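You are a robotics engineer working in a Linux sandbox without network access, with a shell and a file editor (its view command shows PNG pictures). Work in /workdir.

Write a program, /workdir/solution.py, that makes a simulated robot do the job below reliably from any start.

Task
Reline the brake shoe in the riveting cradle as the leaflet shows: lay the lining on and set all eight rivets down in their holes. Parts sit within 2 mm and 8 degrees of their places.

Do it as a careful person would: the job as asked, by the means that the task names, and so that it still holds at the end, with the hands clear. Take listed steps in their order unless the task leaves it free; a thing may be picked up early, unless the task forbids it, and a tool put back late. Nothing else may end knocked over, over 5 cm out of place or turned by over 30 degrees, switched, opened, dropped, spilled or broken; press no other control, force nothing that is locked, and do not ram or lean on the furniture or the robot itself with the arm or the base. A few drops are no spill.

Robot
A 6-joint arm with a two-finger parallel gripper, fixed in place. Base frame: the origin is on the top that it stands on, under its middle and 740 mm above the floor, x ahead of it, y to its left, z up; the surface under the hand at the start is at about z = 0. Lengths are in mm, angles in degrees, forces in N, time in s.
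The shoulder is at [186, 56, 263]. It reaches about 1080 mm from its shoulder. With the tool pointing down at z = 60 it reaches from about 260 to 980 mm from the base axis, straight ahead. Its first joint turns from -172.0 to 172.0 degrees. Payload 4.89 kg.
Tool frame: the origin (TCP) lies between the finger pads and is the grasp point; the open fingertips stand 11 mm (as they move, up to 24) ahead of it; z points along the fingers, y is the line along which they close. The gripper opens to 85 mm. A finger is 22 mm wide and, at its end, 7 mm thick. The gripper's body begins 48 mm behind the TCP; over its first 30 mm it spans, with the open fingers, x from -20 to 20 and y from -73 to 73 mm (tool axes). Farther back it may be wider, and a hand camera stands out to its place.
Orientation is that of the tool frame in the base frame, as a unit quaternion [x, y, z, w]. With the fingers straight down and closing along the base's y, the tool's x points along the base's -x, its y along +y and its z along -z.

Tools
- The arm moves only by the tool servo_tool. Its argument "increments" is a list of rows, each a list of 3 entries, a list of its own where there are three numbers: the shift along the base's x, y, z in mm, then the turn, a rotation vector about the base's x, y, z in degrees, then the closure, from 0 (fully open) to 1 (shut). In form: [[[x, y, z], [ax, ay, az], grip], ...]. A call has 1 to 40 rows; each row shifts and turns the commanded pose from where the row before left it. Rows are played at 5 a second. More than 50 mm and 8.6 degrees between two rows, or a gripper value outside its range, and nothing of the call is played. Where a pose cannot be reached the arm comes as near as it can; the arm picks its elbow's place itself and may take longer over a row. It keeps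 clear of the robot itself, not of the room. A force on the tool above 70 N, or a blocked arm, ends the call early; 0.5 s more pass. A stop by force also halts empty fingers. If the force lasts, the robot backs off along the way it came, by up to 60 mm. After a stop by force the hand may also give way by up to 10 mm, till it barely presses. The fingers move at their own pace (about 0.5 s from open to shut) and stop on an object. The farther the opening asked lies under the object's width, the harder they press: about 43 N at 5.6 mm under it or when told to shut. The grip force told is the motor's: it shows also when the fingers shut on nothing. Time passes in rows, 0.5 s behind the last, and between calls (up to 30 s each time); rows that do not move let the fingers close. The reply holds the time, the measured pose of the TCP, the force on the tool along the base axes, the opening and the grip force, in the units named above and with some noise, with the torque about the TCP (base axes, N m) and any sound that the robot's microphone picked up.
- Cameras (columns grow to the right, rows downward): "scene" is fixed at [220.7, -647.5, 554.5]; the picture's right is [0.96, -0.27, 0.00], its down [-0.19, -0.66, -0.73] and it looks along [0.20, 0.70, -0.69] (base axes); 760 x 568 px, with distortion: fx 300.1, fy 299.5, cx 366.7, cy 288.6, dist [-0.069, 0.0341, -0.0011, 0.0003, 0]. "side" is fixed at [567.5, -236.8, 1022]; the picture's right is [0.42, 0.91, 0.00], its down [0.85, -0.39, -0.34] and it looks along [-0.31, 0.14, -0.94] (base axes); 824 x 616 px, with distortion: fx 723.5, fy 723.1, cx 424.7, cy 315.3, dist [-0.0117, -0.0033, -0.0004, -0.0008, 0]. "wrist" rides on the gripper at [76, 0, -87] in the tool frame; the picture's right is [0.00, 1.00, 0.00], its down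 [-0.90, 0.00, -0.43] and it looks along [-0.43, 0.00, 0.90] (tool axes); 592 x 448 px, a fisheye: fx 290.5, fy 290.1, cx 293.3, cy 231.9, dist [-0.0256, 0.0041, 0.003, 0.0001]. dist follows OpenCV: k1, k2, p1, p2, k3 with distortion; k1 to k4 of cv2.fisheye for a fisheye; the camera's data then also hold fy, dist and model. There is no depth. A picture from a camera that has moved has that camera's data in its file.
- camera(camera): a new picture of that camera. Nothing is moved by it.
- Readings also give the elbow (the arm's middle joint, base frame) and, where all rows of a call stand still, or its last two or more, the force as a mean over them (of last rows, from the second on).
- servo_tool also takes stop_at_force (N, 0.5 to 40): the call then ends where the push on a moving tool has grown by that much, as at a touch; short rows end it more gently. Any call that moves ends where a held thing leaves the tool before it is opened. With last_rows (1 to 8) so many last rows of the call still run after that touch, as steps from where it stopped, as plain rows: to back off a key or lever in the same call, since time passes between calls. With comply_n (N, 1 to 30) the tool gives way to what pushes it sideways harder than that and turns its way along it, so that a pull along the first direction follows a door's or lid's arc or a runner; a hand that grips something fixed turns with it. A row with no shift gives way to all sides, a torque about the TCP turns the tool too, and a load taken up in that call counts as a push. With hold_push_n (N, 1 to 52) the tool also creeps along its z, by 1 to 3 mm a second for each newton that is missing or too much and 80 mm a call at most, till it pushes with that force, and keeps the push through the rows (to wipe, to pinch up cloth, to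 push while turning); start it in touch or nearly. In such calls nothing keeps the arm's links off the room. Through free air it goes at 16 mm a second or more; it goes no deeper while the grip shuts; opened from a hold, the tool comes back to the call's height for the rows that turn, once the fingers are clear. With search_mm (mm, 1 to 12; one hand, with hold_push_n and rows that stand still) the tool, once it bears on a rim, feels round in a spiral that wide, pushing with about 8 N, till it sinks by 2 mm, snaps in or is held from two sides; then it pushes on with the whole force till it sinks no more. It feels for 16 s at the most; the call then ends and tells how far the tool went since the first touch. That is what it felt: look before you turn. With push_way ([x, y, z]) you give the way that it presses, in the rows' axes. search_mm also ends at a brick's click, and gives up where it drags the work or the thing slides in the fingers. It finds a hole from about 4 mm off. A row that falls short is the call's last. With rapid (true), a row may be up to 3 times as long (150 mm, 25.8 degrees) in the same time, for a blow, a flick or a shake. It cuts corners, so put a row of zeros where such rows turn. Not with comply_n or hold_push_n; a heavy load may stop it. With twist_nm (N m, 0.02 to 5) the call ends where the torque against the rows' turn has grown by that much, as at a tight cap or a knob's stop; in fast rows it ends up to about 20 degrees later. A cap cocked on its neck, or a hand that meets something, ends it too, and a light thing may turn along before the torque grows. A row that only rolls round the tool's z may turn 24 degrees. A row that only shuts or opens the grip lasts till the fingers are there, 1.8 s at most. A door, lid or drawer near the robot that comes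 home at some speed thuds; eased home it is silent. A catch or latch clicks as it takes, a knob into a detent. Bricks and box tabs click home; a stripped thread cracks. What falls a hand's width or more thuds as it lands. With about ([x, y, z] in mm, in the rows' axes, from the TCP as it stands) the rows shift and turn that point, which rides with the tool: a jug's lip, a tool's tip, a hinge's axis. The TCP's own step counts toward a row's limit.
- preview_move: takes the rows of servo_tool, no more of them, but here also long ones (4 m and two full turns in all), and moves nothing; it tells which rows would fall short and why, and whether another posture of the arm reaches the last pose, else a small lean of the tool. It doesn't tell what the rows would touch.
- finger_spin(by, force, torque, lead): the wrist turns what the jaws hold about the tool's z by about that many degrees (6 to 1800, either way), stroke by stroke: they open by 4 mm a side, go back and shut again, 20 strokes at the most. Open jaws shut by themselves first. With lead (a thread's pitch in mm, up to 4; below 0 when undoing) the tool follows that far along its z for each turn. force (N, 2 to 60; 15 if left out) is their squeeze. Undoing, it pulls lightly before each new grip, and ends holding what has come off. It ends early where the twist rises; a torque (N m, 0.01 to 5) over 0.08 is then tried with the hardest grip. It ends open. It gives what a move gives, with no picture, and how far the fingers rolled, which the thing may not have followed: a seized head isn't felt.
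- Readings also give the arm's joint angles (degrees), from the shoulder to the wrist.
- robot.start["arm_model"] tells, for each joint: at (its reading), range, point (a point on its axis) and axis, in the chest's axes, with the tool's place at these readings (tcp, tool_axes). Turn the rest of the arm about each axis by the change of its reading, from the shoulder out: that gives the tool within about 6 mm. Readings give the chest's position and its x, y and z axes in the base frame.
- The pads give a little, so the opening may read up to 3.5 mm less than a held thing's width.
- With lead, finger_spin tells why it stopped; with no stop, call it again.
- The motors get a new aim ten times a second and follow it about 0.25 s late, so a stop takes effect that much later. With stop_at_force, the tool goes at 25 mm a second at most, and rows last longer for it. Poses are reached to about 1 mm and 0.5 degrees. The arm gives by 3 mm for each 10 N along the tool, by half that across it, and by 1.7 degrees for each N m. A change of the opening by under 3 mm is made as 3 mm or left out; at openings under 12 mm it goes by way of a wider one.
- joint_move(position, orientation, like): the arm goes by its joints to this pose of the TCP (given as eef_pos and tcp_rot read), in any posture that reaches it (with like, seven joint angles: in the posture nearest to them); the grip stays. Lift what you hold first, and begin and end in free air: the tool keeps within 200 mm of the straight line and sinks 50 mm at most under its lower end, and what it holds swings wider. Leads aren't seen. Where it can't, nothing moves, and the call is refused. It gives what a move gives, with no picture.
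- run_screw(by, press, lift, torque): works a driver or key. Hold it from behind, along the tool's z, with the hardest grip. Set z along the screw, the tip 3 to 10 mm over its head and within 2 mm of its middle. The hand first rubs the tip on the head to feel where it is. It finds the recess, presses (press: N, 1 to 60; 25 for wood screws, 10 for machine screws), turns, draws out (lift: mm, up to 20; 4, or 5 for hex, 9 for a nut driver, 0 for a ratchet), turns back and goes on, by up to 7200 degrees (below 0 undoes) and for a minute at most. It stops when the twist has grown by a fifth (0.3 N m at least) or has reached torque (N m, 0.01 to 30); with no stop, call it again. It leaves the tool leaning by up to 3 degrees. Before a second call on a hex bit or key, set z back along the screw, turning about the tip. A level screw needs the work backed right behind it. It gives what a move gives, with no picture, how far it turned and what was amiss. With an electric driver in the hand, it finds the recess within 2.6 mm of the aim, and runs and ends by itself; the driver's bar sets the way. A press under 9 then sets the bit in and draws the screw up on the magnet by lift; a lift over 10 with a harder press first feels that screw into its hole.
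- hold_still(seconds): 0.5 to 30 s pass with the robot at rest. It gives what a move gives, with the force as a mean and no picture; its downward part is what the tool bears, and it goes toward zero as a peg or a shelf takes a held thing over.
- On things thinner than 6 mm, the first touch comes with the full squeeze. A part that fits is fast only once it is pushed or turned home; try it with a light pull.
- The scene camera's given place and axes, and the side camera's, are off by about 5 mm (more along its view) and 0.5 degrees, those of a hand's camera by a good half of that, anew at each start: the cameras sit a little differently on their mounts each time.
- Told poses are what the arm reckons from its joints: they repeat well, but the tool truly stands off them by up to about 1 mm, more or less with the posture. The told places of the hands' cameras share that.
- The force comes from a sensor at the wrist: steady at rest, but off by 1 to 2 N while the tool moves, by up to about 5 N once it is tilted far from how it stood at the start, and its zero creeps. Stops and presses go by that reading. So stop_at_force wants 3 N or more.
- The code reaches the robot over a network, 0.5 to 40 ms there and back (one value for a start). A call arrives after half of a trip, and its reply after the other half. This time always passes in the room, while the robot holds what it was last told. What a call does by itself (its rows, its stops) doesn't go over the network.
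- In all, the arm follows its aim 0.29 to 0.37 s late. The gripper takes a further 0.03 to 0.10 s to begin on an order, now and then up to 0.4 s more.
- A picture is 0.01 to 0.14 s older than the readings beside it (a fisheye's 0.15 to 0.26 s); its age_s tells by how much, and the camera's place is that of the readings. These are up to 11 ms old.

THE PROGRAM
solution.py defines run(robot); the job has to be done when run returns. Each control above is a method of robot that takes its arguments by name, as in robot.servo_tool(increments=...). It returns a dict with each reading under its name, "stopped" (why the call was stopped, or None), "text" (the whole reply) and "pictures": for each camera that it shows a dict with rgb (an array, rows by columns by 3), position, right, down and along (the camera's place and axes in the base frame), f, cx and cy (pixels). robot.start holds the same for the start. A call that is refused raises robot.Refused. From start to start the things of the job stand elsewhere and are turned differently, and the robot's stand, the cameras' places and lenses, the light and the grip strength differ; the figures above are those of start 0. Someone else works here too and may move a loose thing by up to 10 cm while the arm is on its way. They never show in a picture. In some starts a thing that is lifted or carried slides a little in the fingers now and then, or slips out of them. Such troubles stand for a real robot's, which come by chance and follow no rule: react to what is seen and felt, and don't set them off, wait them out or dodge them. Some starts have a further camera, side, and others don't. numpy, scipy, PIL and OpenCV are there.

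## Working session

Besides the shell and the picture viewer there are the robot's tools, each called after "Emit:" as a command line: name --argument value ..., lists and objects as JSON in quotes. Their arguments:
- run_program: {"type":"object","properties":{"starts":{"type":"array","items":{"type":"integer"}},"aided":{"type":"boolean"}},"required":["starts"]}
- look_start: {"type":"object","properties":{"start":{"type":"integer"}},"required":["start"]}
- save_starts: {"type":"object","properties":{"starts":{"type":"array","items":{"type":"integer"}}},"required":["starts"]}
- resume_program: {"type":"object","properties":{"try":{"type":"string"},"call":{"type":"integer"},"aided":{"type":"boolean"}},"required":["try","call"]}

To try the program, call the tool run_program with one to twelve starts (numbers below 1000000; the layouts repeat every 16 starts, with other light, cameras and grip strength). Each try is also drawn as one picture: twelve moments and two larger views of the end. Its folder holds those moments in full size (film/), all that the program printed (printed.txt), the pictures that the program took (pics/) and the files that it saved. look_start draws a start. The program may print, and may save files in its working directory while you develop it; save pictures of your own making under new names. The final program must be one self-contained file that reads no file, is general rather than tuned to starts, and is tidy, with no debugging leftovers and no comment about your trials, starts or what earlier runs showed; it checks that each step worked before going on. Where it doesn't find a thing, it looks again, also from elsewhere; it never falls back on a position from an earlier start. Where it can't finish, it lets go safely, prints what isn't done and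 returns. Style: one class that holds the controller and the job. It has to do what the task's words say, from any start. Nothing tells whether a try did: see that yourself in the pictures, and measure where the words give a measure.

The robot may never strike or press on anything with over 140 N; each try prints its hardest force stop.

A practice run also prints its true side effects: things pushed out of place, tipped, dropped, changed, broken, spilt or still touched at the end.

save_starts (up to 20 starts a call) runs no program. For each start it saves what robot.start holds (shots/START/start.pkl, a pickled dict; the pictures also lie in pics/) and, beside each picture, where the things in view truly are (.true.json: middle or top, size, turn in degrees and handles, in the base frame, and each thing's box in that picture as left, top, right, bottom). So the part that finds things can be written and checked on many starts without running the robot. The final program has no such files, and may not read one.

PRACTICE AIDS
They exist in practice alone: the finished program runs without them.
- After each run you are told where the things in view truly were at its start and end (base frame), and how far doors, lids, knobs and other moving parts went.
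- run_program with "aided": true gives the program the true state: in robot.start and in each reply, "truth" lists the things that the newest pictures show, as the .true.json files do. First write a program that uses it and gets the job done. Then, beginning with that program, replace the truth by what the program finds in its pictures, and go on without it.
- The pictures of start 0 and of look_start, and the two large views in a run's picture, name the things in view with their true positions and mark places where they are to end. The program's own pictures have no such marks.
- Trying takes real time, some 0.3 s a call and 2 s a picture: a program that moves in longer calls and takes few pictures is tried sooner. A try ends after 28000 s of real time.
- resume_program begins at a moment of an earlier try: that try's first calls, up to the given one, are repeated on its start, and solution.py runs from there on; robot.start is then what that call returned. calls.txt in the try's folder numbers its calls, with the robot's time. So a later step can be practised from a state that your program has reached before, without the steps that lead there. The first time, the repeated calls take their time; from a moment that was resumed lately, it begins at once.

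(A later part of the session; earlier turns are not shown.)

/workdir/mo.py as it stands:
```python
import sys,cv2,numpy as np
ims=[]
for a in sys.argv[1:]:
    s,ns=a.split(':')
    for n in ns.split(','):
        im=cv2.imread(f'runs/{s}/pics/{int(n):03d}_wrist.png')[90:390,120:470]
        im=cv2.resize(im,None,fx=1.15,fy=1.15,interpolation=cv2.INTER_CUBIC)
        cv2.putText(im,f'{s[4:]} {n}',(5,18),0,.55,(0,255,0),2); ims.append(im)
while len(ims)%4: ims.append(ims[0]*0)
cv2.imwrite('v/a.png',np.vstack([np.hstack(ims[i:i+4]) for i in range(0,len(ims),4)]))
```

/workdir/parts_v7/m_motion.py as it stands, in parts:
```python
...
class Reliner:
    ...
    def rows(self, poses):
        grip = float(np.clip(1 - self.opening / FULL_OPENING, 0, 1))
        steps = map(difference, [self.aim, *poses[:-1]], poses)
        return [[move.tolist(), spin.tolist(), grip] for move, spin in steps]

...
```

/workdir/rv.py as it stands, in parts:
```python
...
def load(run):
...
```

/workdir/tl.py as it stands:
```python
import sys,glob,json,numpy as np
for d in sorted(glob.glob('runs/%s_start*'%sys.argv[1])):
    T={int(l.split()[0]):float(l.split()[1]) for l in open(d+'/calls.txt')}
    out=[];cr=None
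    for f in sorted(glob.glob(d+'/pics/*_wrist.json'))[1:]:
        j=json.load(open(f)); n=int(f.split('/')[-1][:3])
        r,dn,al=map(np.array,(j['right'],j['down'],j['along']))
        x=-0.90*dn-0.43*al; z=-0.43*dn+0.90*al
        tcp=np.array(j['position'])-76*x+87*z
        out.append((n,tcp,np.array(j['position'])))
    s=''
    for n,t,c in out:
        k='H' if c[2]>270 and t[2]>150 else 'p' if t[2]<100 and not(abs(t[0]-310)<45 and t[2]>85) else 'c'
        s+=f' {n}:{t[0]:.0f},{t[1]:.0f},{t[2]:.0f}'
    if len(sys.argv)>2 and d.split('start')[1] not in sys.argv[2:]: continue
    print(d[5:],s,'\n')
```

View /workdir/v/a.png

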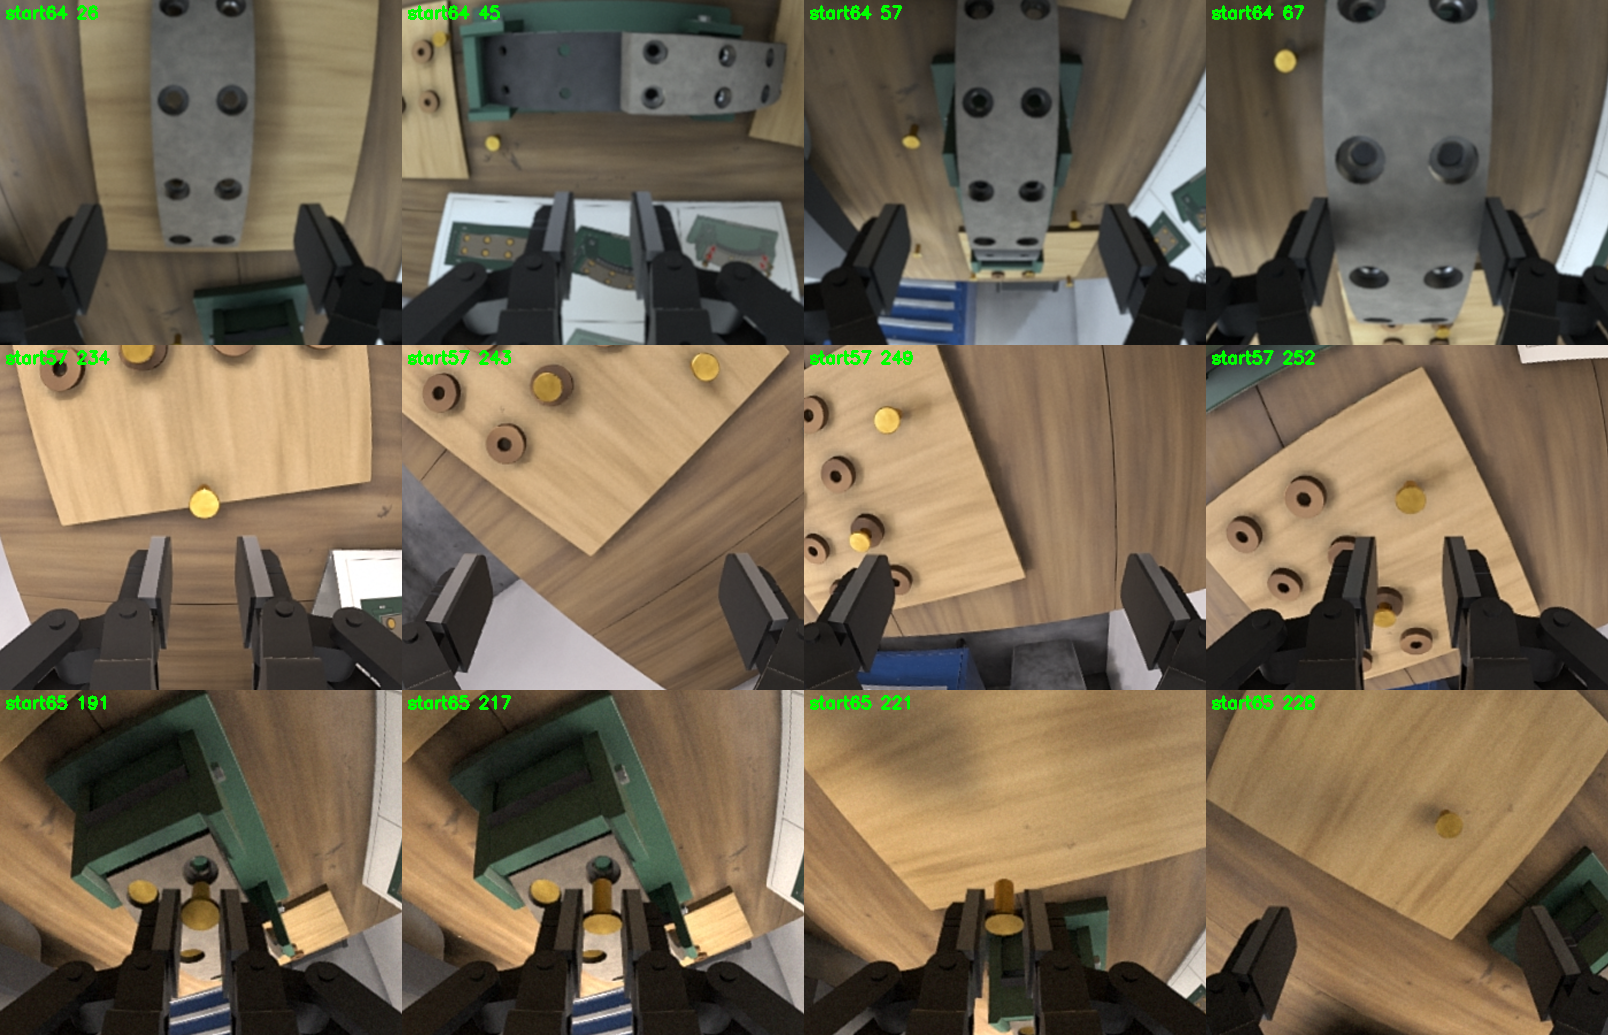

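Emit:
run_program --starts '[67,68,69,70,71,73,74,75,76,77,78,79]'

```text
start 67: the program ran to its end; ended at 363 s after 243 calls; force stops 0; side effects: none; picture: runs/037_start67/film.png
truly, at the start (base frame, mm): new brake lining middle [293.0, 307.0, 32.0], turned -98.0 degrees; brass rivet middle [256.0, -127.0, 6.0], turned 170.0 degrees; brass rivet middle [392.0, 155.0, 10.0], turned -168.0 degrees; brass rivet middle [224.0, -53.0, 10.0], turned 32.0 degrees; brass rivet middle [332.0, -218.0, 22.0], turned -90.0 degrees; brass rivet middle [168.0, -317.0, 10.0], turned 104.0 degrees; brass rivet middle [332.0, -264.0, 22.0], turned -90.0 degrees; brass rivet middle [252.0, -345.0, 10.0], turned -135.0 degrees; brass rivet middle [409.0, -174.0, 22.0], turned 101.0 degrees; relining leaflet middle [552.0, 62.0, 133.0], turned -89.0 degrees; lining board middle [313.0, 304.0, 6.0], turned -98.0 degrees
truly, at the end (base frame, mm): new brake lining middle [311.0, 25.0, 89.0], turned -90.0 degrees; brass rivet middle [294.0, 99.0, 77.0], turned -151.0 degrees; brass rivet middle [326.0, 50.0, 92.0], turned 169.0 degrees; brass rivet middle [295.0, -1.0, 92.0], turned 147.0 degrees; brass rivet middle [326.0, 99.0, 77.0], turned -53.0 degrees; brass rivet middle [326.0, -49.0, 76.0], turned 102.0 degrees; brass rivet middle [295.0, -49.0, 76.0], turned -74.0 degrees; brass rivet middle [294.0, 50.0, 92.0], turned -100.0 degrees; brass rivet middle [326.0, -1.0, 92.0], turned 102.0 degrees; riveting cradle middle [310.0, 25.0, 49.0], turned -90.0 degrees; relining leaflet middle [552.0, 62.0, 133.0], turned -89.0 degrees; rivet board middle [327.0, -241.0, 10.0], turned -90.0 degrees; lining board middle [313.0, 304.0, 6.0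], turned -98.0 degrees

start 68: the program ran to its end; ended at 323 s after 209 calls; force stops 0; side effects: none; picture: runs/037_start68/film.png
truly, at the start (base frame, mm): new brake lining middle [288.0, 291.0, 32.0], turned -91.0 degrees; brass rivet middle [263.0, -330.0, 22.0], turned 175.0 degrees; brass rivet middle [399.0, -258.0, 22.0], turned 79.0 degrees; brass rivet middle [183.0, -297.0, 10.0], turned 118.0 degrees; brass rivet middle [342.0, -212.0, 22.0], turned -93.0 degrees; brass rivet middle [190.0, -222.0, 10.0], turned -162.0 degrees; brass rivet middle [340.0, -258.0, 22.0], turned -93.0 degrees; brass rivet middle [292.0, -378.0, 10.0], turned -53.0 degrees; brass rivet middle [414.0, -350.0, 6.0], turned 8.0 degrees; rivet board middle [336.0, -235.0, 10.0], turned -93.0 degrees
truly, at the end (base frame, mm): new brake lining middle [310.0, 25.0, 89.0], turned -90.0 degrees; brass rivet middle [294.0, -49.0, 77.0], turned 170.0 degrees; brass rivet middle [294.0, 99.0, 76.0], turned 128.0 degrees; brass rivet middle [326.0, 99.0, 76.0], turned -178.0 degrees; brass rivet middle [326.0, 51.0, 92.0], turned -56.0 degrees; brass rivet middle [294.0, 0.0, 92.0], turned -171.0 degrees; brass rivet middle [326.0, 0.0, 92.0], turned -103.0 degrees; brass rivet middle [294.0, 51.0, 92.0], turned -11.0 degrees; brass rivet middle [326.0, -49.0, 77.0], turned 31.0 degrees; riveting cradle middle [310.0, 25.0, 49.0], turned -90.0 degrees; relining leaflet middle [562.0, 49.0, 133.0], turned -88.0 degrees; rivet board middle [336.0, -235.0, 10.0], turned -93.0 degrees; lining board middle [307.0, 290.0, 6.0], turned -91.0 degrees

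start 69: the program ran to its end; ended at 343 s after 223 calls; force stops 0; side effects: none; picture: runs/037_start69/film.png
truly, at the start (base frame, mm): new brake lining middle [294.0, 209.0, 32.0], turned -91.0 degrees; brass rivet middle [212.0, -205.0, 10.0], turned -178.0 degrees; brass rivet middle [403.0, -9.0, 10.0], turned 104.0 degrees; brass rivet middle [238.0, -446.0, 6.0], turned 68.0 degrees; brass rivet middle [320.0, -312.0, 22.0], turned -90.0 degrees; brass rivet middle [286.0, -293.0, 22.0], turned 132.0 degrees; brass rivet middle [320.0, -358.0, 22.0], turned -90.0 degrees; brass rivet middle [179.0, -419.0, 10.0], turned 23.0 degrees; brass rivet middle [347.0, -442.0, 10.0], turned 125.0 degrees; rivet board middle [315.0, -335.0, 10.0], turned -90.0 degrees
truly, at the end (base frame, mm): new brake lining middle [310.0, -75.0, 89.0], turned -90.0 degrees; brass rivet middle [294.0, -100.0, 92.0], turned -179.0 degrees; brass rivet middle [326.0, -49.0, 92.0], turned 91.0 degrees; brass rivet middle [326.0, -149.0, 76.0], turned 53.0 degrees; brass rivet middle [294.0, -1.0, 76.0], turned -77.0 degrees; brass rivet middle [326.0, -100.0, 92.0], turned 125.0 degrees; brass rivet middle [326.0, -1.0, 76.0], turned -32.0 degrees; brass rivet middle [294.0, -149.0, 77.0], turned 102.0 degrees; brass rivet middle [294.0, -49.0, 92.0], turned 125.0 degrees; riveting cradle middle [310.0, -75.0, 49.0], turned -90.0 degrees; rivet board middle [315.0, -334.0, 10.0], turned -90.0 degrees; relining leaflet middle [575.0, -107.0, 133.0], turned -91.0 degrees; lining board middle [314.0, 209.0, 6.0], turned -91.0 degrees

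start 70: the program ran to its end; ended at 431 s after 276 calls; force stops 0; side effects: none; picture: runs/037_start70/film.png
truly, at the start (base frame, mm): new brake lining middle [299.0, 197.0, 32.0], turned -90.0 degrees; brass rivet middle [224.0, -109.0, 10.0], turned 146.0 degrees; brass rivet middle [406.0, -443.0, 10.0], turned -170.0 degrees; brass rivet middle [210.0, -212.0, 10.0], turned 100.0 degrees; brass rivet middle [320.0, -312.0, 22.0], turned -90.0 degrees; brass rivet middle [304.0, -230.0, 10.0], turned -151.0 degrees; brass rivet middle [320.0, -358.0, 22.0], turned -90.0 degrees; brass rivet middle [303.0, -430.0, 22.0], turned -108.0 degrees; brass rivet middle [404.0, -158.0, 10.0], turned 147.0 degrees; relining leaflet middle [570.0, -42.0, 133.0], turned -93.0 degrees; riveting cradle middle [310.0, -75.0, 49.0], turned -90.0 degrees; rivet board middle [315.0, -335.0, 10.0], turned -90.0 degrees
truly, at the end (base frame, mm): new brake lining middle [309.0, -75.0, 89.0], turned -90.0 degrees; brass rivet middle [326.0, -49.0, 92.0], turned 146.0 degrees; brass rivet middle [294.0, -149.0, 76.0], turned -170.0 degrees; brass rivet middle [294.0, -1.0, 76.0], turned -109.0 degrees; brass rivet middle [326.0, -149.0, 76.0], turned -88.0 degrees; brass rivet middle [326.0, -100.0, 92.0], turned -147.0 degrees; brass rivet middle [325.0, -1.0, 76.0], turned 10.0 degrees; brass rivet middle [294.0, -49.0, 92.0], turned -166.0 degrees; brass rivet middle [294.0, -100.0, 92.0], turned 147.0 degrees; riveting cradle middle [310.0, -75.0, 49.0], turned -90.0 degrees; rivet board middle [315.0, -335.0, 10.0], turned -90.0 degrees; relining leaflet middle [570.0, -42.0, 133.0], turned -93.0 degrees; lining board middle [319.0,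 197.0, 6.0], turned -90.0 degrees

start 71: the program ran to its end; ended at 311 s after 208 calls; force stops 0; side effects: none; picture: runs/037_start71/film.png
truly, at the start (base frame, mm): new brake lining middle [295.0, 285.0, 32.0], turned -90.0 degrees; brass rivet middle [272.0, -127.0, 10.0], turned 100.0 degrees; brass rivet middle [400.0, -289.0, 22.0], turned 125.0 degrees; brass rivet middle [225.0, -319.0, 22.0], turned 106.0 degrees; brass rivet middle [320.0, -212.0, 22.0], turned -90.0 degrees; brass rivet middle [192.0, -290.0, 10.0], turned 15.0 degrees; brass rivet middle [320.0, -258.0, 22.0], turned -90.0 degrees; brass rivet middle [217.0, -216.0, 22.0], turned -145.0 degrees; brass rivet middle [394.0, -18.0, 10.0], turned 151.0 degrees; relining leaflet middle [557.0, 12.0, 133.0], turned -84.0 degrees; lining board middle [315.0, 285.0, 6.0], turned -90.0 degrees; riveting cradle middle [310.0, 25.0, 49.0], turned -90.0 degrees
truly, at the end (base frame, mm): new brake lining middle [310.0, 25.0, 89.0], turned -90.0 degrees; brass rivet middle [326.0, 0.0, 92.0], turned 105.0 degrees; brass rivet middle [325.0, 99.0, 76.0], turned -170.0 degrees; brass rivet middle [294.0, 51.0, 92.0], turned 146.0 degrees; brass rivet middle [326.0, -49.0, 77.0], turned -97.0 degrees; brass rivet middle [294.0, -49.0, 77.0], turned 10.0 degrees; brass rivet middle [294.0, 99.0, 76.0], turned -53.0 degrees; brass rivet middle [294.0, 0.0, 92.0], turned -72.0 degrees; brass rivet middle [326.0, 51.0, 92.0], turned 145.0 degrees; riveting cradle middle [310.0, 25.0, 49.0], turned -90.0 degrees; relining leaflet middle [557.0, 12.0, 133.0], turned -84.0 degrees; rivet board middle [315.0, -235.0, 10.0], turned -90.0 degrees; lining board middle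 [315.0, 285.0, 6.0], turned -90.0 degrees

start 73: the program ran to its end; ended at 352 s after 230 calls; force stops 0; side effects: none; picture: runs/037_start73/film.png
truly, at the start (base frame, mm): new brake lining middle [291.0, 202.0, 32.0], turned -90.0 degrees; brass rivet middle [205.0, -391.0, 6.0], turned 109.0 degrees; brass rivet middle [379.0, -256.0, 22.0], turned 47.0 degrees; brass rivet middle [296.0, -412.0, 22.0], turned 161.0 degrees; brass rivet middle [313.0, -319.0, 22.0], turned -81.0 degrees; brass rivet middle [215.0, -199.0, 10.0], turned 29.0 degrees; brass rivet middle [321.0, -364.0, 22.0], turned -81.0 degrees; brass rivet middle [211.0, -89.0, 10.0], turned -59.0 degrees; brass rivet middle [402.0, -333.0, 22.0], turned -132.0 degrees; rivet board middle [312.0, -343.0, 10.0], turned -81.0 degrees
truly, at the end (base frame, mm): new brake lining middle [311.0, -75.0, 89.0], turned -90.0 degrees; brass rivet middle [326.0, -149.0, 76.0], turned -170.0 degrees; brass rivet middle [326.0, -100.0, 92.0], turned 56.0 degrees; brass rivet middle [294.0, -49.0, 92.0], turned -150.0 degrees; brass rivet middle [294.0, -1.0, 76.0], turned -30.0 degrees; brass rivet middle [294.0, -100.0, 92.0], turned 34.0 degrees; brass rivet middle [294.0, -149.0, 76.0], turned -53.0 degrees; brass rivet middle [326.0, -49.0, 92.0], turned -10.0 degrees; brass rivet middle [326.0, -1.0, 76.0], turned -10.0 degrees; riveting cradle middle [310.0, -75.0, 49.0], turned -90.0 degrees; relining leaflet middle [556.0, -38.0, 133.0], turned -93.0 degrees; rivet board middle [312.0, -343.0, 10.0], turned -81.0 degrees; lining board middle [311.0, 202.0, 6.0], turned -90.0 degrees

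start 74: the program ran to its end; ended at 309 s after 201 calls; force stops 0; side effects: none; picture: runs/037_start74/film.png
truly, at the start (base frame, mm): new brake lining middle [299.0, 195.0, 32.0], turned -99.0 degrees; brass rivet middle [303.0, -232.0, 10.0], turned -24.0 degrees; brass rivet middle [412.0, -146.0, 10.0], turned -179.0 degrees; brass rivet middle [202.0, -478.0, 10.0], turned 174.0 degrees; brass rivet middle [340.0, -317.0, 22.0], turned -87.0 degrees; brass rivet middle [180.0, -394.0, 10.0], turned -39.0 degrees; brass rivet middle [342.0, -363.0, 22.0], turned -87.0 degrees; brass rivet middle [232.0, -179.0, 10.0], turned -124.0 degrees; brass rivet middle [373.0, -444.0, 10.0], turned -180.0 degrees; rivet board middle [336.0, -340.0, 10.0], turned -87.0 degrees
truly, at the end (base frame, mm): new brake lining middle [309.0, -74.0, 89.0], turned -90.0 degrees; brass rivet middle [326.0, -100.0, 92.0], turned -27.0 degrees; brass rivet middle [294.0, -100.0, 92.0], turned 148.0 degrees; brass rivet middle [325.0, -149.0, 77.0], turned 170.0 degrees; brass rivet middle [294.0, -1.0, 76.0], turned -5.0 degrees; brass rivet middle [294.0, -149.0, 77.0], turned 31.0 degrees; brass rivet middle [325.0, -1.0, 76.0], turned -53.0 degrees; brass rivet middle [326.0, -49.0, 92.0], turned -99.0 degrees; brass rivet middle [294.0, -49.0, 92.0], turned -175.0 degrees; riveting cradle middle [310.0, -75.0, 49.0], turned -90.0 degrees; relining leaflet middle [572.0, -101.0, 133.0], turned -90.0 degrees; rivet board middle [336.0, -340.0, 10.0], turned -87.0 degrees; lining board middle [319.0, 192.0, 6.0], turned -99.0 degrees

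start 75: the program ran to its end; ended at 419 s after 273 calls; force stops 0; side effects: none; picture: runs/037_start75/film.png
truly, at the start (base frame, mm): new brake lining middle [53.0, 356.0, 32.0], turned -45.0 degrees; brass rivet middle [195.0, 109.0, 10.0], turned 122.0 degrees; brass rivet middle [576.0, -66.0, 10.0], turned 143.0 degrees; brass rivet middle [532.0, -102.0, 22.0], turned -16.0 degrees; brass rivet middle [474.0, 14.0, 22.0], turned -41.0 degrees; brass rivet middle [433.0, -72.0, 22.0], turned -133.0 degrees; brass rivet middle [508.0, -16.0, 22.0], turned -41.0 degrees; brass rivet middle [460.0, -124.0, 10.0], turned -52.0 degrees; brass rivet middle [505.0, 111.0, 22.0], turned -52.0 degrees; riveting cradle middle [272.0, 166.0, 49.0], turned -45.0 degrees; relining leaflet middle [435.0, 384.0, 133.0], turned -45.0 degrees; rivet board middle [488.0, -4.0, 10.0], turned -41.0 degrees
truly, at the end (base frame, mm): new brake lining middle [273.0, 167.0, 89.0], turned -45.0 degrees; brass rivet middle [266.0, 196.0, 92.0], turned -155.0 degrees; brass rivet middle [314.0, 103.0, 76.0], turned 122.0 degrees; brass rivet middle [243.0, 173.0, 92.0], turned -17.0 degrees; brass rivet middle [336.0, 125.0, 76.0], turned -76.0 degrees; brass rivet middle [302.0, 159.0, 92.0], turned -124.0 degrees; brass rivet middle [209.0, 207.0, 76.0], turned -145.0 degrees; brass rivet middle [231.0, 230.0, 76.0], turned -32.0 degrees; brass rivet middle [279.0, 137.0, 92.0], turned -102.0 degrees; riveting cradle middle [272.0, 166.0, 49.0], turned -45.0 degrees; relining leaflet middle [435.0, 384.0, 133.0], turned -45.0 degrees; rivet board middle [488.0, -5.0, 10.0], turned -41.0 degrees; lining board middle [67.0, 370.0, 6.0], turned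 -45.0 degrees

start 76: the program ran to its end; ended at 399 s after 238 calls; force stops 0; side effects: none; picture: runs/037_start76/film.png
truly, at the start (base frame, mm): new brake lining middle [295.0, 185.0, 32.0], turned -90.0 degrees; brass rivet middle [179.0, -344.0, 10.0], turned 88.0 degrees; brass rivet middle [391.0, -350.0, 22.0], turned 92.0 degrees; brass rivet middle [198.0, -278.0, 10.0], turned -95.0 degrees; brass rivet middle [353.0, -326.0, 22.0], turned -89.0 degrees; brass rivet middle [197.0, -477.0, 10.0], turned -113.0 degrees; brass rivet middle [354.0, -372.0, 22.0], turned -89.0 degrees; brass rivet middle [265.0, -277.0, 22.0], turned -92.0 degrees; brass rivet middle [429.0, -300.0, 22.0], turned -13.0 degrees; rivet board middle [348.0, -350.0, 10.0], turned -89.0 degrees
truly, at the end (base frame, mm): new brake lining middle [311.0, -74.0, 89.0], turned -90.0 degrees; brass rivet middle [326.0, -1.0, 76.0], turned -100.0 degrees; brass rivet middle [294.0, -1.0, 76.0], turned 170.0 degrees; brass rivet middle [294.0, -100.0, 92.0], turned -89.0 degrees; brass rivet middle [326.0, -100.0, 92.0], turned -96.0 degrees; brass rivet middle [294.0, -49.0, 92.0], turned -34.0 degrees; brass rivet middle [295.0, -149.0, 77.0], turned -128.0 degrees; brass rivet middle [326.0, -49.0, 92.0], turned -100.0 degrees; brass rivet middle [326.0, -149.0, 77.0], turned -77.0 degrees; riveting cradle middle [310.0, -75.0, 49.0], turned -90.0 degrees; relining leaflet middle [582.0, -84.0, 133.0], turned -90.0 degrees; rivet board middle [348.0, -350.0, 10.0], turned -89.0 degrees; lining board middle [315.0, 185.0, 6.0], turned -90.0 degrees

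start 77: the program ran to its end; ended at 321 s after 203 calls; force stops 0; side effects: none; picture: runs/037_start77/film.png
truly, at the start (base frame, mm): new brake lining middle [289.0, 286.0, 32.0], turned -88.0 degrees; brass rivet middle [233.0, -239.0, 22.0], turned -115.0 degrees; brass rivet middle [399.0, -71.0, 10.0], turned 23.0 degrees; brass rivet middle [189.0, -294.0, 10.0], turned -157.0 degrees; brass rivet middle [320.0, -212.0, 22.0], turned -90.0 degrees; brass rivet middle [225.0, -106.0, 10.0], turned 38.0 degrees; brass rivet middle [320.0, -258.0, 22.0], turned -90.0 degrees; brass rivet middle [213.0, -33.0, 10.0], turned -143.0 degrees; brass rivet middle [357.0, -378.0, 10.0], turned 98.0 degrees; relining leaflet middle [575.0, 21.0, 133.0], turned -91.0 degrees; riveting cradle middle [310.0, 25.0, 49.0], turned -90.0 degrees; rivet board middle [315.0, -235.0, 10.0], turned -90.0 degrees
truly, at the end (base frame, mm): new brake lining middle [310.0, 25.0, 89.0], turned -90.0 degrees; brass rivet middle [294.0, 99.0, 76.0], turned -53.0 degrees; brass rivet middle [294.0, -1.0, 92.0], turned -12.0 degrees; brass rivet middle [326.0, 99.0, 76.0], turned -100.0 degrees; brass rivet middle [294.0, -49.0, 76.0], turned -90.0 degrees; brass rivet middle [326.0, 0.0, 92.0], turned 32.0 degrees; brass rivet middle [326.0, -49.0, 77.0], turned -89.0 degrees; brass rivet middle [326.0, 51.0, 92.0], turned 149.0 degrees; brass rivet middle [294.0, 51.0, 92.0], turned 148.0 degrees; riveting cradle middle [310.0, 25.0, 49.0], turned -90.0 degrees; rivet board middle [315.0, -235.0, 10.0], turned -90.0 degrees; relining leaflet middle [575.0, 21.0, 133.0], turned -91.0 degrees; lining board middle [309.0, 287.0, 6.0], turned -88.0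 degrees

start 78: the program ran to its end; ended at 285 s after 191 calls; force stops 0; side effects: none; picture: runs/037_start78/film.png
truly, at the start (base frame, mm): new brake lining middle [305.0, 297.0, 32.0], turned -93.0 degrees; brass rivet middle [227.0, -44.0, 10.0], turned -122.0 degrees; brass rivet middle [399.0, -30.0, 10.0], turned -152.0 degrees; brass rivet middle [266.0, -126.0, 10.0], turned 65.0 degrees; brass rivet middle [331.0, -224.0, 22.0], turned -99.0 degrees; brass rivet middle [213.0, -327.0, 22.0], turned -169.0 degrees; brass rivet middle [324.0, -270.0, 22.0], turned -99.0 degrees; brass rivet middle [254.0, -217.0, 22.0], turned 172.0 degrees; brass rivet middle [360.0, -274.0, 22.0], turned -25.0 degrees; relining leaflet middle [569.0, 38.0, 133.0], turned -93.0 degrees; riveting cradle middle [310.0, 25.0, 49.0], turned -90.0 degrees; rivet board middle [322.0, -246.0, 10.0], turned -99.0 degrees
truly, at the end (base frame, mm): new brake lining middle [309.0, 25.0, 89.0], turned -90.0 degrees; brass rivet middle [325.0, 50.0, 92.0], turned 171.0 degrees; brass rivet middle [294.0, -1.0, 92.0], turned 173.0 degrees; brass rivet middle [325.0, -1.0, 92.0], turned 57.0 degrees; brass rivet middle [294.0, 99.0, 76.0], turned -53.0 degrees; brass rivet middle [294.0, 50.0, 92.0], turned -79.0 degrees; brass rivet middle [294.0, -49.0, 76.0], turned -102.0 degrees; brass rivet middle [325.0, 99.0, 76.0], turned -127.0 degrees; brass rivet middle [325.0, -49.0, 76.0], turned -30.0 degrees; riveting cradle middle [310.0, 25.0, 49.0], turned -90.0 degrees; relining leaflet middle [569.0, 38.0, 133.0], turned -93.0 degrees; rivet board middle [322.0, -246.0, 10.0], turned -99.0 degrees; lining board middle [325.0, 296.0, 6.0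], turned -93.0 degrees

start 79: the program ran to its end; ended at 317 s after 200 calls; force stops 0; side effects: none; picture: runs/037_start79/film.png
truly, at the start (base frame, mm): new brake lining middle [291.0, 215.0, 32.0], turned -94.0 degrees; brass rivet middle [219.0, -109.0, 10.0], turned 0.0 degrees; brass rivet middle [416.0, -166.0, 10.0], turned -67.0 degrees; brass rivet middle [221.0, -339.0, 22.0], turned 175.0 degrees; brass rivet middle [320.0, -312.0, 22.0], turned -90.0 degrees; brass rivet middle [220.0, -425.0, 22.0], turned 171.0 degrees; brass rivet middle [320.0, -358.0, 22.0], turned -90.0 degrees; brass rivet middle [217.0, -462.0, 10.0], turned 46.0 degrees; brass rivet middle [356.0, -224.0, 10.0], turned 10.0 degrees; relining leaflet middle [548.0, -82.0, 133.0], turned -89.0 degrees; lining board middle [311.0, 213.0, 6.0], turned -94.0 degrees
truly, at the end (base frame, mm): new brake lining middle [310.0, -75.0, 89.0], turned -90.0 degrees; brass rivet middle [326.0, -50.0, 92.0], turned 73.0 degrees; brass rivet middle [294.0, -101.0, 92.0], turned -100.0 degrees; brass rivet middle [326.0, -1.0, 76.0], turned -52.0 degrees; brass rivet middle [294.0, -1.0, 76.0], turned -60.0 degrees; brass rivet middle [326.0, -149.0, 76.0], turned -149.0 degrees; brass rivet middle [294.0, -149.0, 76.0], turned -170.0 degrees; brass rivet middle [294.0, -50.0, 92.0], turned 125.0 degrees; brass rivet middle [326.0, -101.0, 92.0], turned 11.0 degrees; riveting cradle middle [310.0, -75.0, 49.0], turned -90.0 degrees; relining leaflet middle [548.0, -82.0, 133.0], turned -89.0 degrees; rivet board middle [315.0, -335.0, 10.0], turned -90.0 degrees; lining board middle [311.0, 213.0, 6.0], turned -94.0 degrees
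```

```bash
cd /workdir && md5sum solution.py runs/037_start67/solution.py runs/036_start53/solution.py; cat runs/03[67]_start*/printed.txt | wc -c; cat > tl2.py <<'E'
import sys,glob,json,numpy as np
for d in sorted(glob.glob('runs/03[67]_start*')):
    C={int(l.split()[0]):l.split()[3] for l in open(d+'/calls.txt')}
    P=[]
    for f in sorted(glob.glob(d+'/pics/*_wrist.json'))[1:]:
        j=json.load(open(f)); n=int(f.split('/')[-1][:3])
        dn,al=np.array(j['down']),np.array(j['along'])
        P.append((n,np.array(j['position'])-76*(-0.90*dn-0.43*al)+87*(-0.43*dn+0.90*al)))
    s=''
    for (n,t),(m,u) in zip(P,P[1:]):
        k=sum(C[i]=='servo_tool' for i in range(n+1,m))
        # moves between a picture and the next
        if t[2]<112 and k!=5: s+=f' pick{n}(k={k})'
        elif 130<t[2]<170 and k>9: s+=f' set{n}(k={k})'
        elif t[2]<112 and not 130<u[2]<170: s+=f' pick{n}->z{u[2]:.0f}'
    print(d[9:],len(P),s)
E
python3 tl2.py; python3 tl.py 037 67 69 70 73 75 76
```

```text
5a19e94ae446caf63f3491e624b3b409  solution.py
5a19e94ae446caf63f3491e624b3b409  runs/037_start67/solution.py
5a19e94ae446caf63f3491e624b3b409  runs/036_start53/solution.py
0
037_start67  4:400,0,380 8:382,-245,331 11:382,24,331 15:382,274,331 19:366,25,201 25:291,306,139 35:308,25,156 46:309,8,199 49:277,2,200 53:300,313,200 60:396,173,201 63:301,54,200 66:396,-67,200 70:302,-176,200 73:397,-276,200 76:301,-377,201 82:252,-345,95 91:295,62,159 97:297,64,161 100:390,155,94 108:327,62,159 114:328,64,162 118:230,-57,93 126:295,-11,159 131:294,-10,164 135:407,-175,105 143:326,-10,157 148:327,-10,162 152:251,-121,121 155:219,-152,121 158:282,-116,114 162:259,-111,82 172:307,114,133 176:303,115,136 201:303,117,138 204:307,112,135 209:308,115,138 213:257,171,186 216:256,173,211 219:327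,138,191 222:309,83,191 225:332,-218,108 233:326,129,137 238:326,131,141 242:329,-263,107 249:293,-78,138 255:292,-82,139 258:165,-318,96 265:325,-78,137 271:325,-81,139 274:308,8,199 277:276,2,198 

037_start69  5:399,-0,380 8:386,-346,331 12:386,-76,330 15:386,174,330 19:368,-74,203 26:293,209,139 36:309,-75,156 44:311,-95,202 48:275,-99,202 52:304,215,204 59:399,75,204 62:304,-45,204 65:399,-164,204 69:304,-274,203 72:399,-375,204 75:304,-475,203 81:347,-442,95 90:296,-41,158 105:295,-40,163 109:403,-9,95 117:328,-41,159 122:327,-42,162 126:212,-205,95 134:296,-112,159 140:296,-114,162 143:286,-293,108 151:328,-111,159 157:326,-114,162 160:319,-312,108 168:294,28,137 173:294,28,139 177:318,-357,107 184:325,28,136 190:323,29,139 196:179,-418,95 204:296,-179,137 218:296,-181,141 221:216,-442,126 224:215,-465,126 227:266,-454,120 231:241,-455,83 238:339,-162,133 241:335,-158,136 247:333,-159,140 250:313,-149,177 253:289,-77,202 256:275,-98,202 

037_start70  4:399,0,380 8:377,-346,331 11:378,-77,331 15:378,174,331 19:361,-76,200 26:298,198,139 36:308,-74,156 46:311,-87,198 49:282,-97,199 53:296,214,201 60:393,73,201 63:298,-47,200 66:393,-167,200 70:297,-277,200 73:393,-377,200 76:298,-477,201 82:303,-430,107 91:293,-38,158 113:292,-35,163 116:287,-54,189 128:293,-38,163 131:286,-55,188 135:295,-70,197 138:306,-19,190 141:291,-48,198 145:273,-65,198 148:252,-83,198 151:319,-77,189 155:272,-34,185 163:291,-46,160 168:294,-46,165 171:289,-37,188 177:293,-38,162 180:224,-109,94 188:325,-39,157 194:326,-38,163 197:405,-159,95 204:294,-111,158 210:294,-110,163 213:304,-231,95 221:325,-110,158 226:325,-110,163 229:209,-212,94 237:292,30,135 243:292,33,138 246:320,-359,107 254:325,30,135 259:325,32,140 265:405,-444,94 272:293,-178,135 290:289,-179,141 293:318,-311,108 301:324,-177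,137 306:324,-181,140 309:311,-86,199 312:281,-97,199 

037_start73  5:399,0,380 8:382,-351,331 12:382,-80,331 15:382,170,331 19:365,-76,208 26:291,202,138 36:310,-75,156 46:311,-90,206 49:280,-99,206 53:300,213,208 60:396,74,208 63:301,-46,207 66:396,-166,207 70:301,-276,207 73:396,-376,207 76:301,-476,207 82:296,-413,107 91:296,-38,158 97:297,-37,162 101:217,-86,95 109:326,-40,161 114:327,-41,165 118:213,-201,95 126:294,-110,159 132:293,-112,163 135:377,-256,107 143:325,-110,159 149:325,-113,163 152:311,-319,108 160:294,30,137 184:296,18,205 188:284,42,180 191:308,64,206 194:402,-335,108 202:328,30,137 208:328,31,139 214:321,-365,107 221:296,-178,137 229:295,-182,140 232:192,-396,130 235:173,-406,130 238:224,-393,122 242:189,-392,83 249:339,-164,134 255:340,-166,138 258:270,-200,192 261:311,-91,206 264:279,-100,206 

037_start75  4:400,0,380 8:519,23,331 11:329,214,331 15:159,430,330 19:312,203,204 25:53,355,138 35:272,165,157 46:302,163,201 49:264,133,202 53:62,363,204 60:227,331,203 63:245,179,203 66:397,162,203 70:407,16,204 73:545,13,203 77:548,-125,204 83:532,-103,108 92:238,181,160 98:238,182,163 103:200,114,95 111:260,203,160 116:260,201,165 120:505,109,107 128:287,131,159 131:285,131,160 137:283,128,164 140:432,-73,107 148:309,153,159 154:307,151,162 157:507,-17,107 167:419,144,126 170:370,224,101 174:397,185,126 178:393,71,79 186:94,320,82 189:93,322,82 196:86,322,127 200:56,325,119 203:107,312,127 206:88,349,96 214:123,383,126 217:59,347,118 220:110,333,126 224:115,329,125 227:128,379,126 230:64,343,118 233:81,362,95 241:201,216,138 246:202,218,142 250:458,-124,95 257:209,252,136 263:209,254,138 266:575,-68,96 274:335,82,138 279:338,80,139 282:472,38,126 285:496,26,127 288:459,-12,119 292:472,13,108 299:357,104,138 304:357,100,139 308:250,154,202 311:263,133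,202 

037_start76  4:399,0,380 8:382,-346,331 12:381,-76,331 15:382,174,331 19:365,-77,203 26:294,186,138 36:310,-75,157 46:311,-89,201 49:280,-97,201 53:300,213,203 60:395,73,203 63:301,-47,203 66:395,-167,203 70:301,-277,203 73:395,-377,203 76:300,-477,203 82:197,-478,95 91:296,-37,159 97:297,-36,162 100:264,-277,107 108:328,-38,158 114:328,-38,164 118:197,-279,94 126:295,-110,158 131:295,-113,162 135:351,-327,107 142:327,-110,158 148:325,-111,162 151:428,-301,106 161:433,-132,126 165:460,-143,125 168:422,-182,118 171:390,-350,108 179:296,30,137 184:296,31,140 188:179,-344,96 196:328,31,137 202:328,33,140 208:353,-372,108 215:296,-178,139 221:297,-180,141 225:409,-197,93 233:314,209,85 241:320,244,126 245:324,234,119 248:256,296,126 251:295,224,97 259:333,-156,138 262:335,-156,139 267:333,-158,141 271:311,-88,202 274:281,-96,202 
Traceback (most recent call last):
  File "/workdir/tl2.py", line 11, in <module>
    k=sum(C[i]=='servo_tool' for i in range(n+1,m))
  File "/workdir/tl2.py", line 11, in <genexpr>
    k=sum(C[i]=='servo_tool' for i in range(n+1,m))
          ~^^^
KeyError: 223
```

```bash
cd /workdir && tail -4 runs/036_start53/calls.txt; ls runs/036_start53/pics | tail -4; wc -l runs/036_start53/calls.txt; sed -n 78,100p runs/036_start53/calls.txt
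```

```text
219 345.5 s camera
220 345.7 s preview_move
221 349.2 s servo_tool
222 349.2 s camera
253_wrist.json
253_wrist.png
256_wrist.json
256_wrist.png
222 runs/036_start53/calls.txt
78 130.9 s servo_tool
79 130.9 s camera
80 132.2 s preview_move
81 134.7 s servo_tool
82 134.8 s camera
83 136.3 s servo_tool
84 138.1 s servo_tool
85 139.8 s servo_tool
86 141.7 s servo_tool
87 141.9 s preview_move
88 144.5 s servo_tool
89 144.5 s camera
90 146.1 s servo_tool
91 148.2 s servo_tool
92 150.0 s servo_tool
93 151.9 s servo_tool
94 151.9 s camera
95 153.1 s preview_move
96 156.0 s servo_tool
97 156.1 s camera
98 157.6 s servo_tool
99 159.4 s servo_tool
100 161.1 s servo_tool
```

```bash
cd /workdir && cat > tl2.py <<'E'
import sys,glob,json,numpy as np
for d in sorted(glob.glob('runs/03[67]_start*')):
    C=[l.split()[3] for l in open(d+'/calls.txt')]
    cams=[i for i,c in enumerate(C) if c=='camera']
    P=[]
    for f in sorted(glob.glob(d+'/pics/*_wrist.json'))[1:]:
        j=json.load(open(f)); n=int(f.split('/')[-1][:3])
        dn,al=np.array(j['down']),np.array(j['along'])
        P.append((n,np.array(j['position'])-76*(-0.90*dn-0.43*al)+87*(-0.43*dn+0.90*al)))
    assert len(P)==len(cams),(d,len(P),len(cams))
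    s=''
    for i,((n,t),(m,u)) in enumerate(zip(P,P[1:])):
        k=C[cams[i]:cams[i+1]].count('servo_tool')
        if t[2]<112 and (k!=5 or not 130<u[2]<170): s+=f' pick{n}(k={k},z{u[2]:.0f})'
        elif 130<t[2]<170 and k>9: s+=f' set{n}(k={k})'
        elif i==5 and not 150<u[2]<160: s+=f' LINING{n}'
    print(d[9:],len(P),s)
E
python3 tl2.py; python3 mo.py 037_start76:151,161,225,233 037_start75:157,167,178,186 037_start73:160,184,194,202 037_start70:91,113,128,155
```

```text
start53 48  set232(k=12)
start54 47  set142(k=21)
start55 42  set108(k=10) set184(k=12)
start57 53  set143(k=21) pick197(k=6,z140) pick234(k=6,z130)
start58 42 
start60 51  pick82(k=1,z133) set176(k=18) pick220(k=1,z133)
start61 46  set109(k=21) set179(k=12)
start62 55  set91(k=21) pick166(k=2,z130) set238(k=10) set269(k=20)
start63 42 
start64 52  LINING26 pick218(k=1,z128)
start65 60  pick83(k=1,z128) set191(k=21) pick221(k=5,z128) pick264(k=1,z129)
start66 42  set108(k=20) set144(k=18)
start67 52  pick162(k=7,z133) set176(k=21)
start68 46  set92(k=10)
start69 47  set90(k=12) set204(k=12)
start70 56  set91(k=18) set272(k=16)
start71 48  pick123(k=1,z130)
start73 48  set160(k=20)
start74 42  set196(k=10)
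start75 63  pick157(k=6,z126) pick170(k=1,z126) pick178(k=5,z82) pick186(k=1,z82) pick189(k=5,z127) pick206(k=5,z126)
start76 52  pick151(k=6,z126) pick225(k=5,z85) pick233(k=6,z126)
start77 42  set194(k=16)
start78 42 
start79 43 
```

View /workdir/v/a.png

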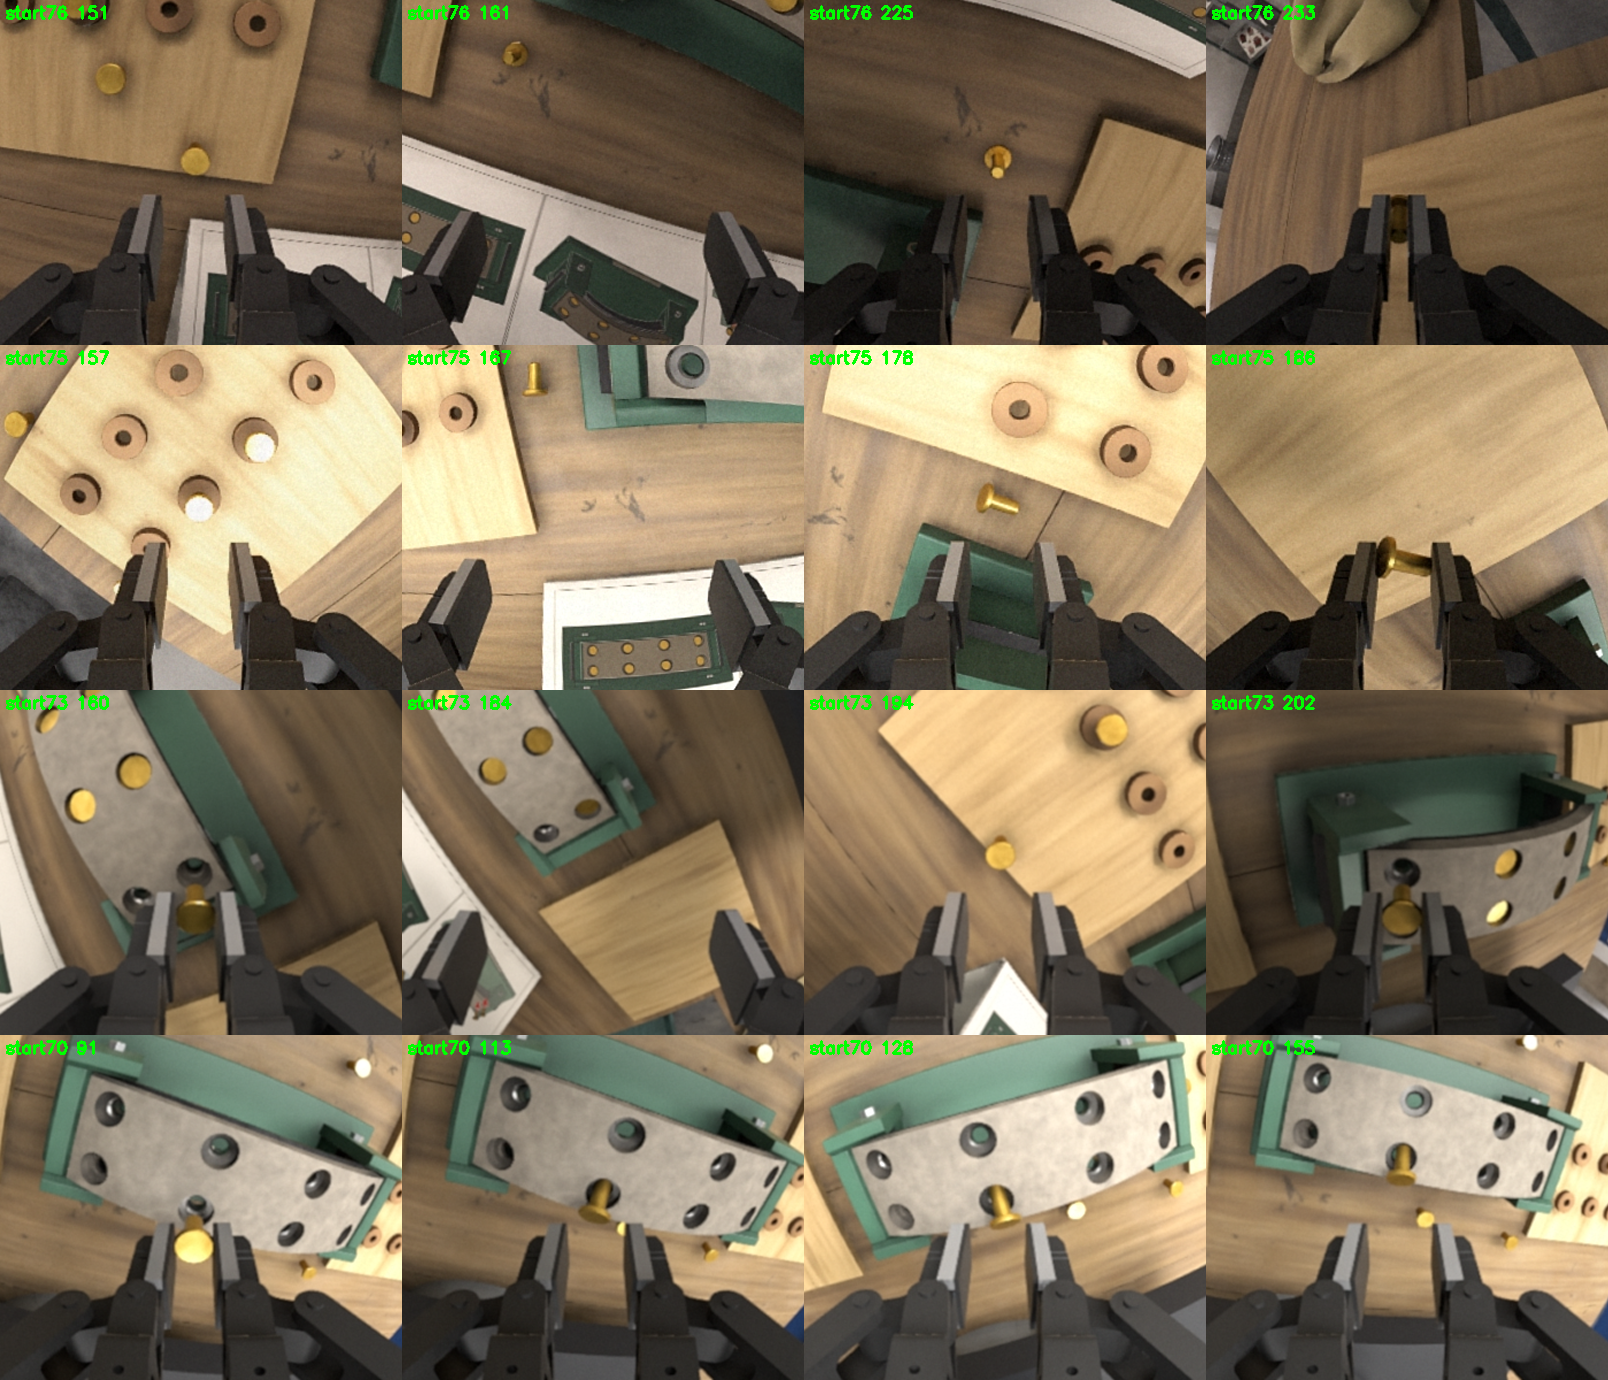

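```bash
cd /workdir && cat > t22.py <<'E'
import glob,re,collections
H=collections.Counter()
for d in sorted(glob.glob('runs/02[78]_*')):
    L=open(d+'/notes.txt').read().split('\n')
    cur=None;held=[];rows=[]
    for l in L:
        if ' held ' in l: held.append(' '.join(l.split()[4:11]))
        if ' pick ' in l: held=[]
        m=re.search(r' set (\d) depth (\S+) lining (.*)',l)
        if m: cur=[m[1],m[3],list(held),[]]; rows.append(cur); held=[]
        m=re.search(r' push (\d) left (\S+)',l)
        if m: cur[3].append(float(m[2]))
    for i,r in enumerate(rows):
        ok=r[3] and r[3][-1]<1.8+.2*(len(r[3])-1)
        H[(len(r[3]),bool(ok))]+=1
        if len(r[3])>1 or (i and len(rows[i-1][3])==9): print(d[9:],r[0],r[1],r[2],[round(x,1) for x in r[3]])
print(sorted(H.items()))
E
python3 t22.py | cut -c1-260
```

```text
Traceback (most recent call last):
  File "/workdir/t22.py", line 12, in <module>
    if m: cur[3].append(float(m[2]))
          ~~~^^^
TypeError: 'NoneType' object is not subscriptable
```

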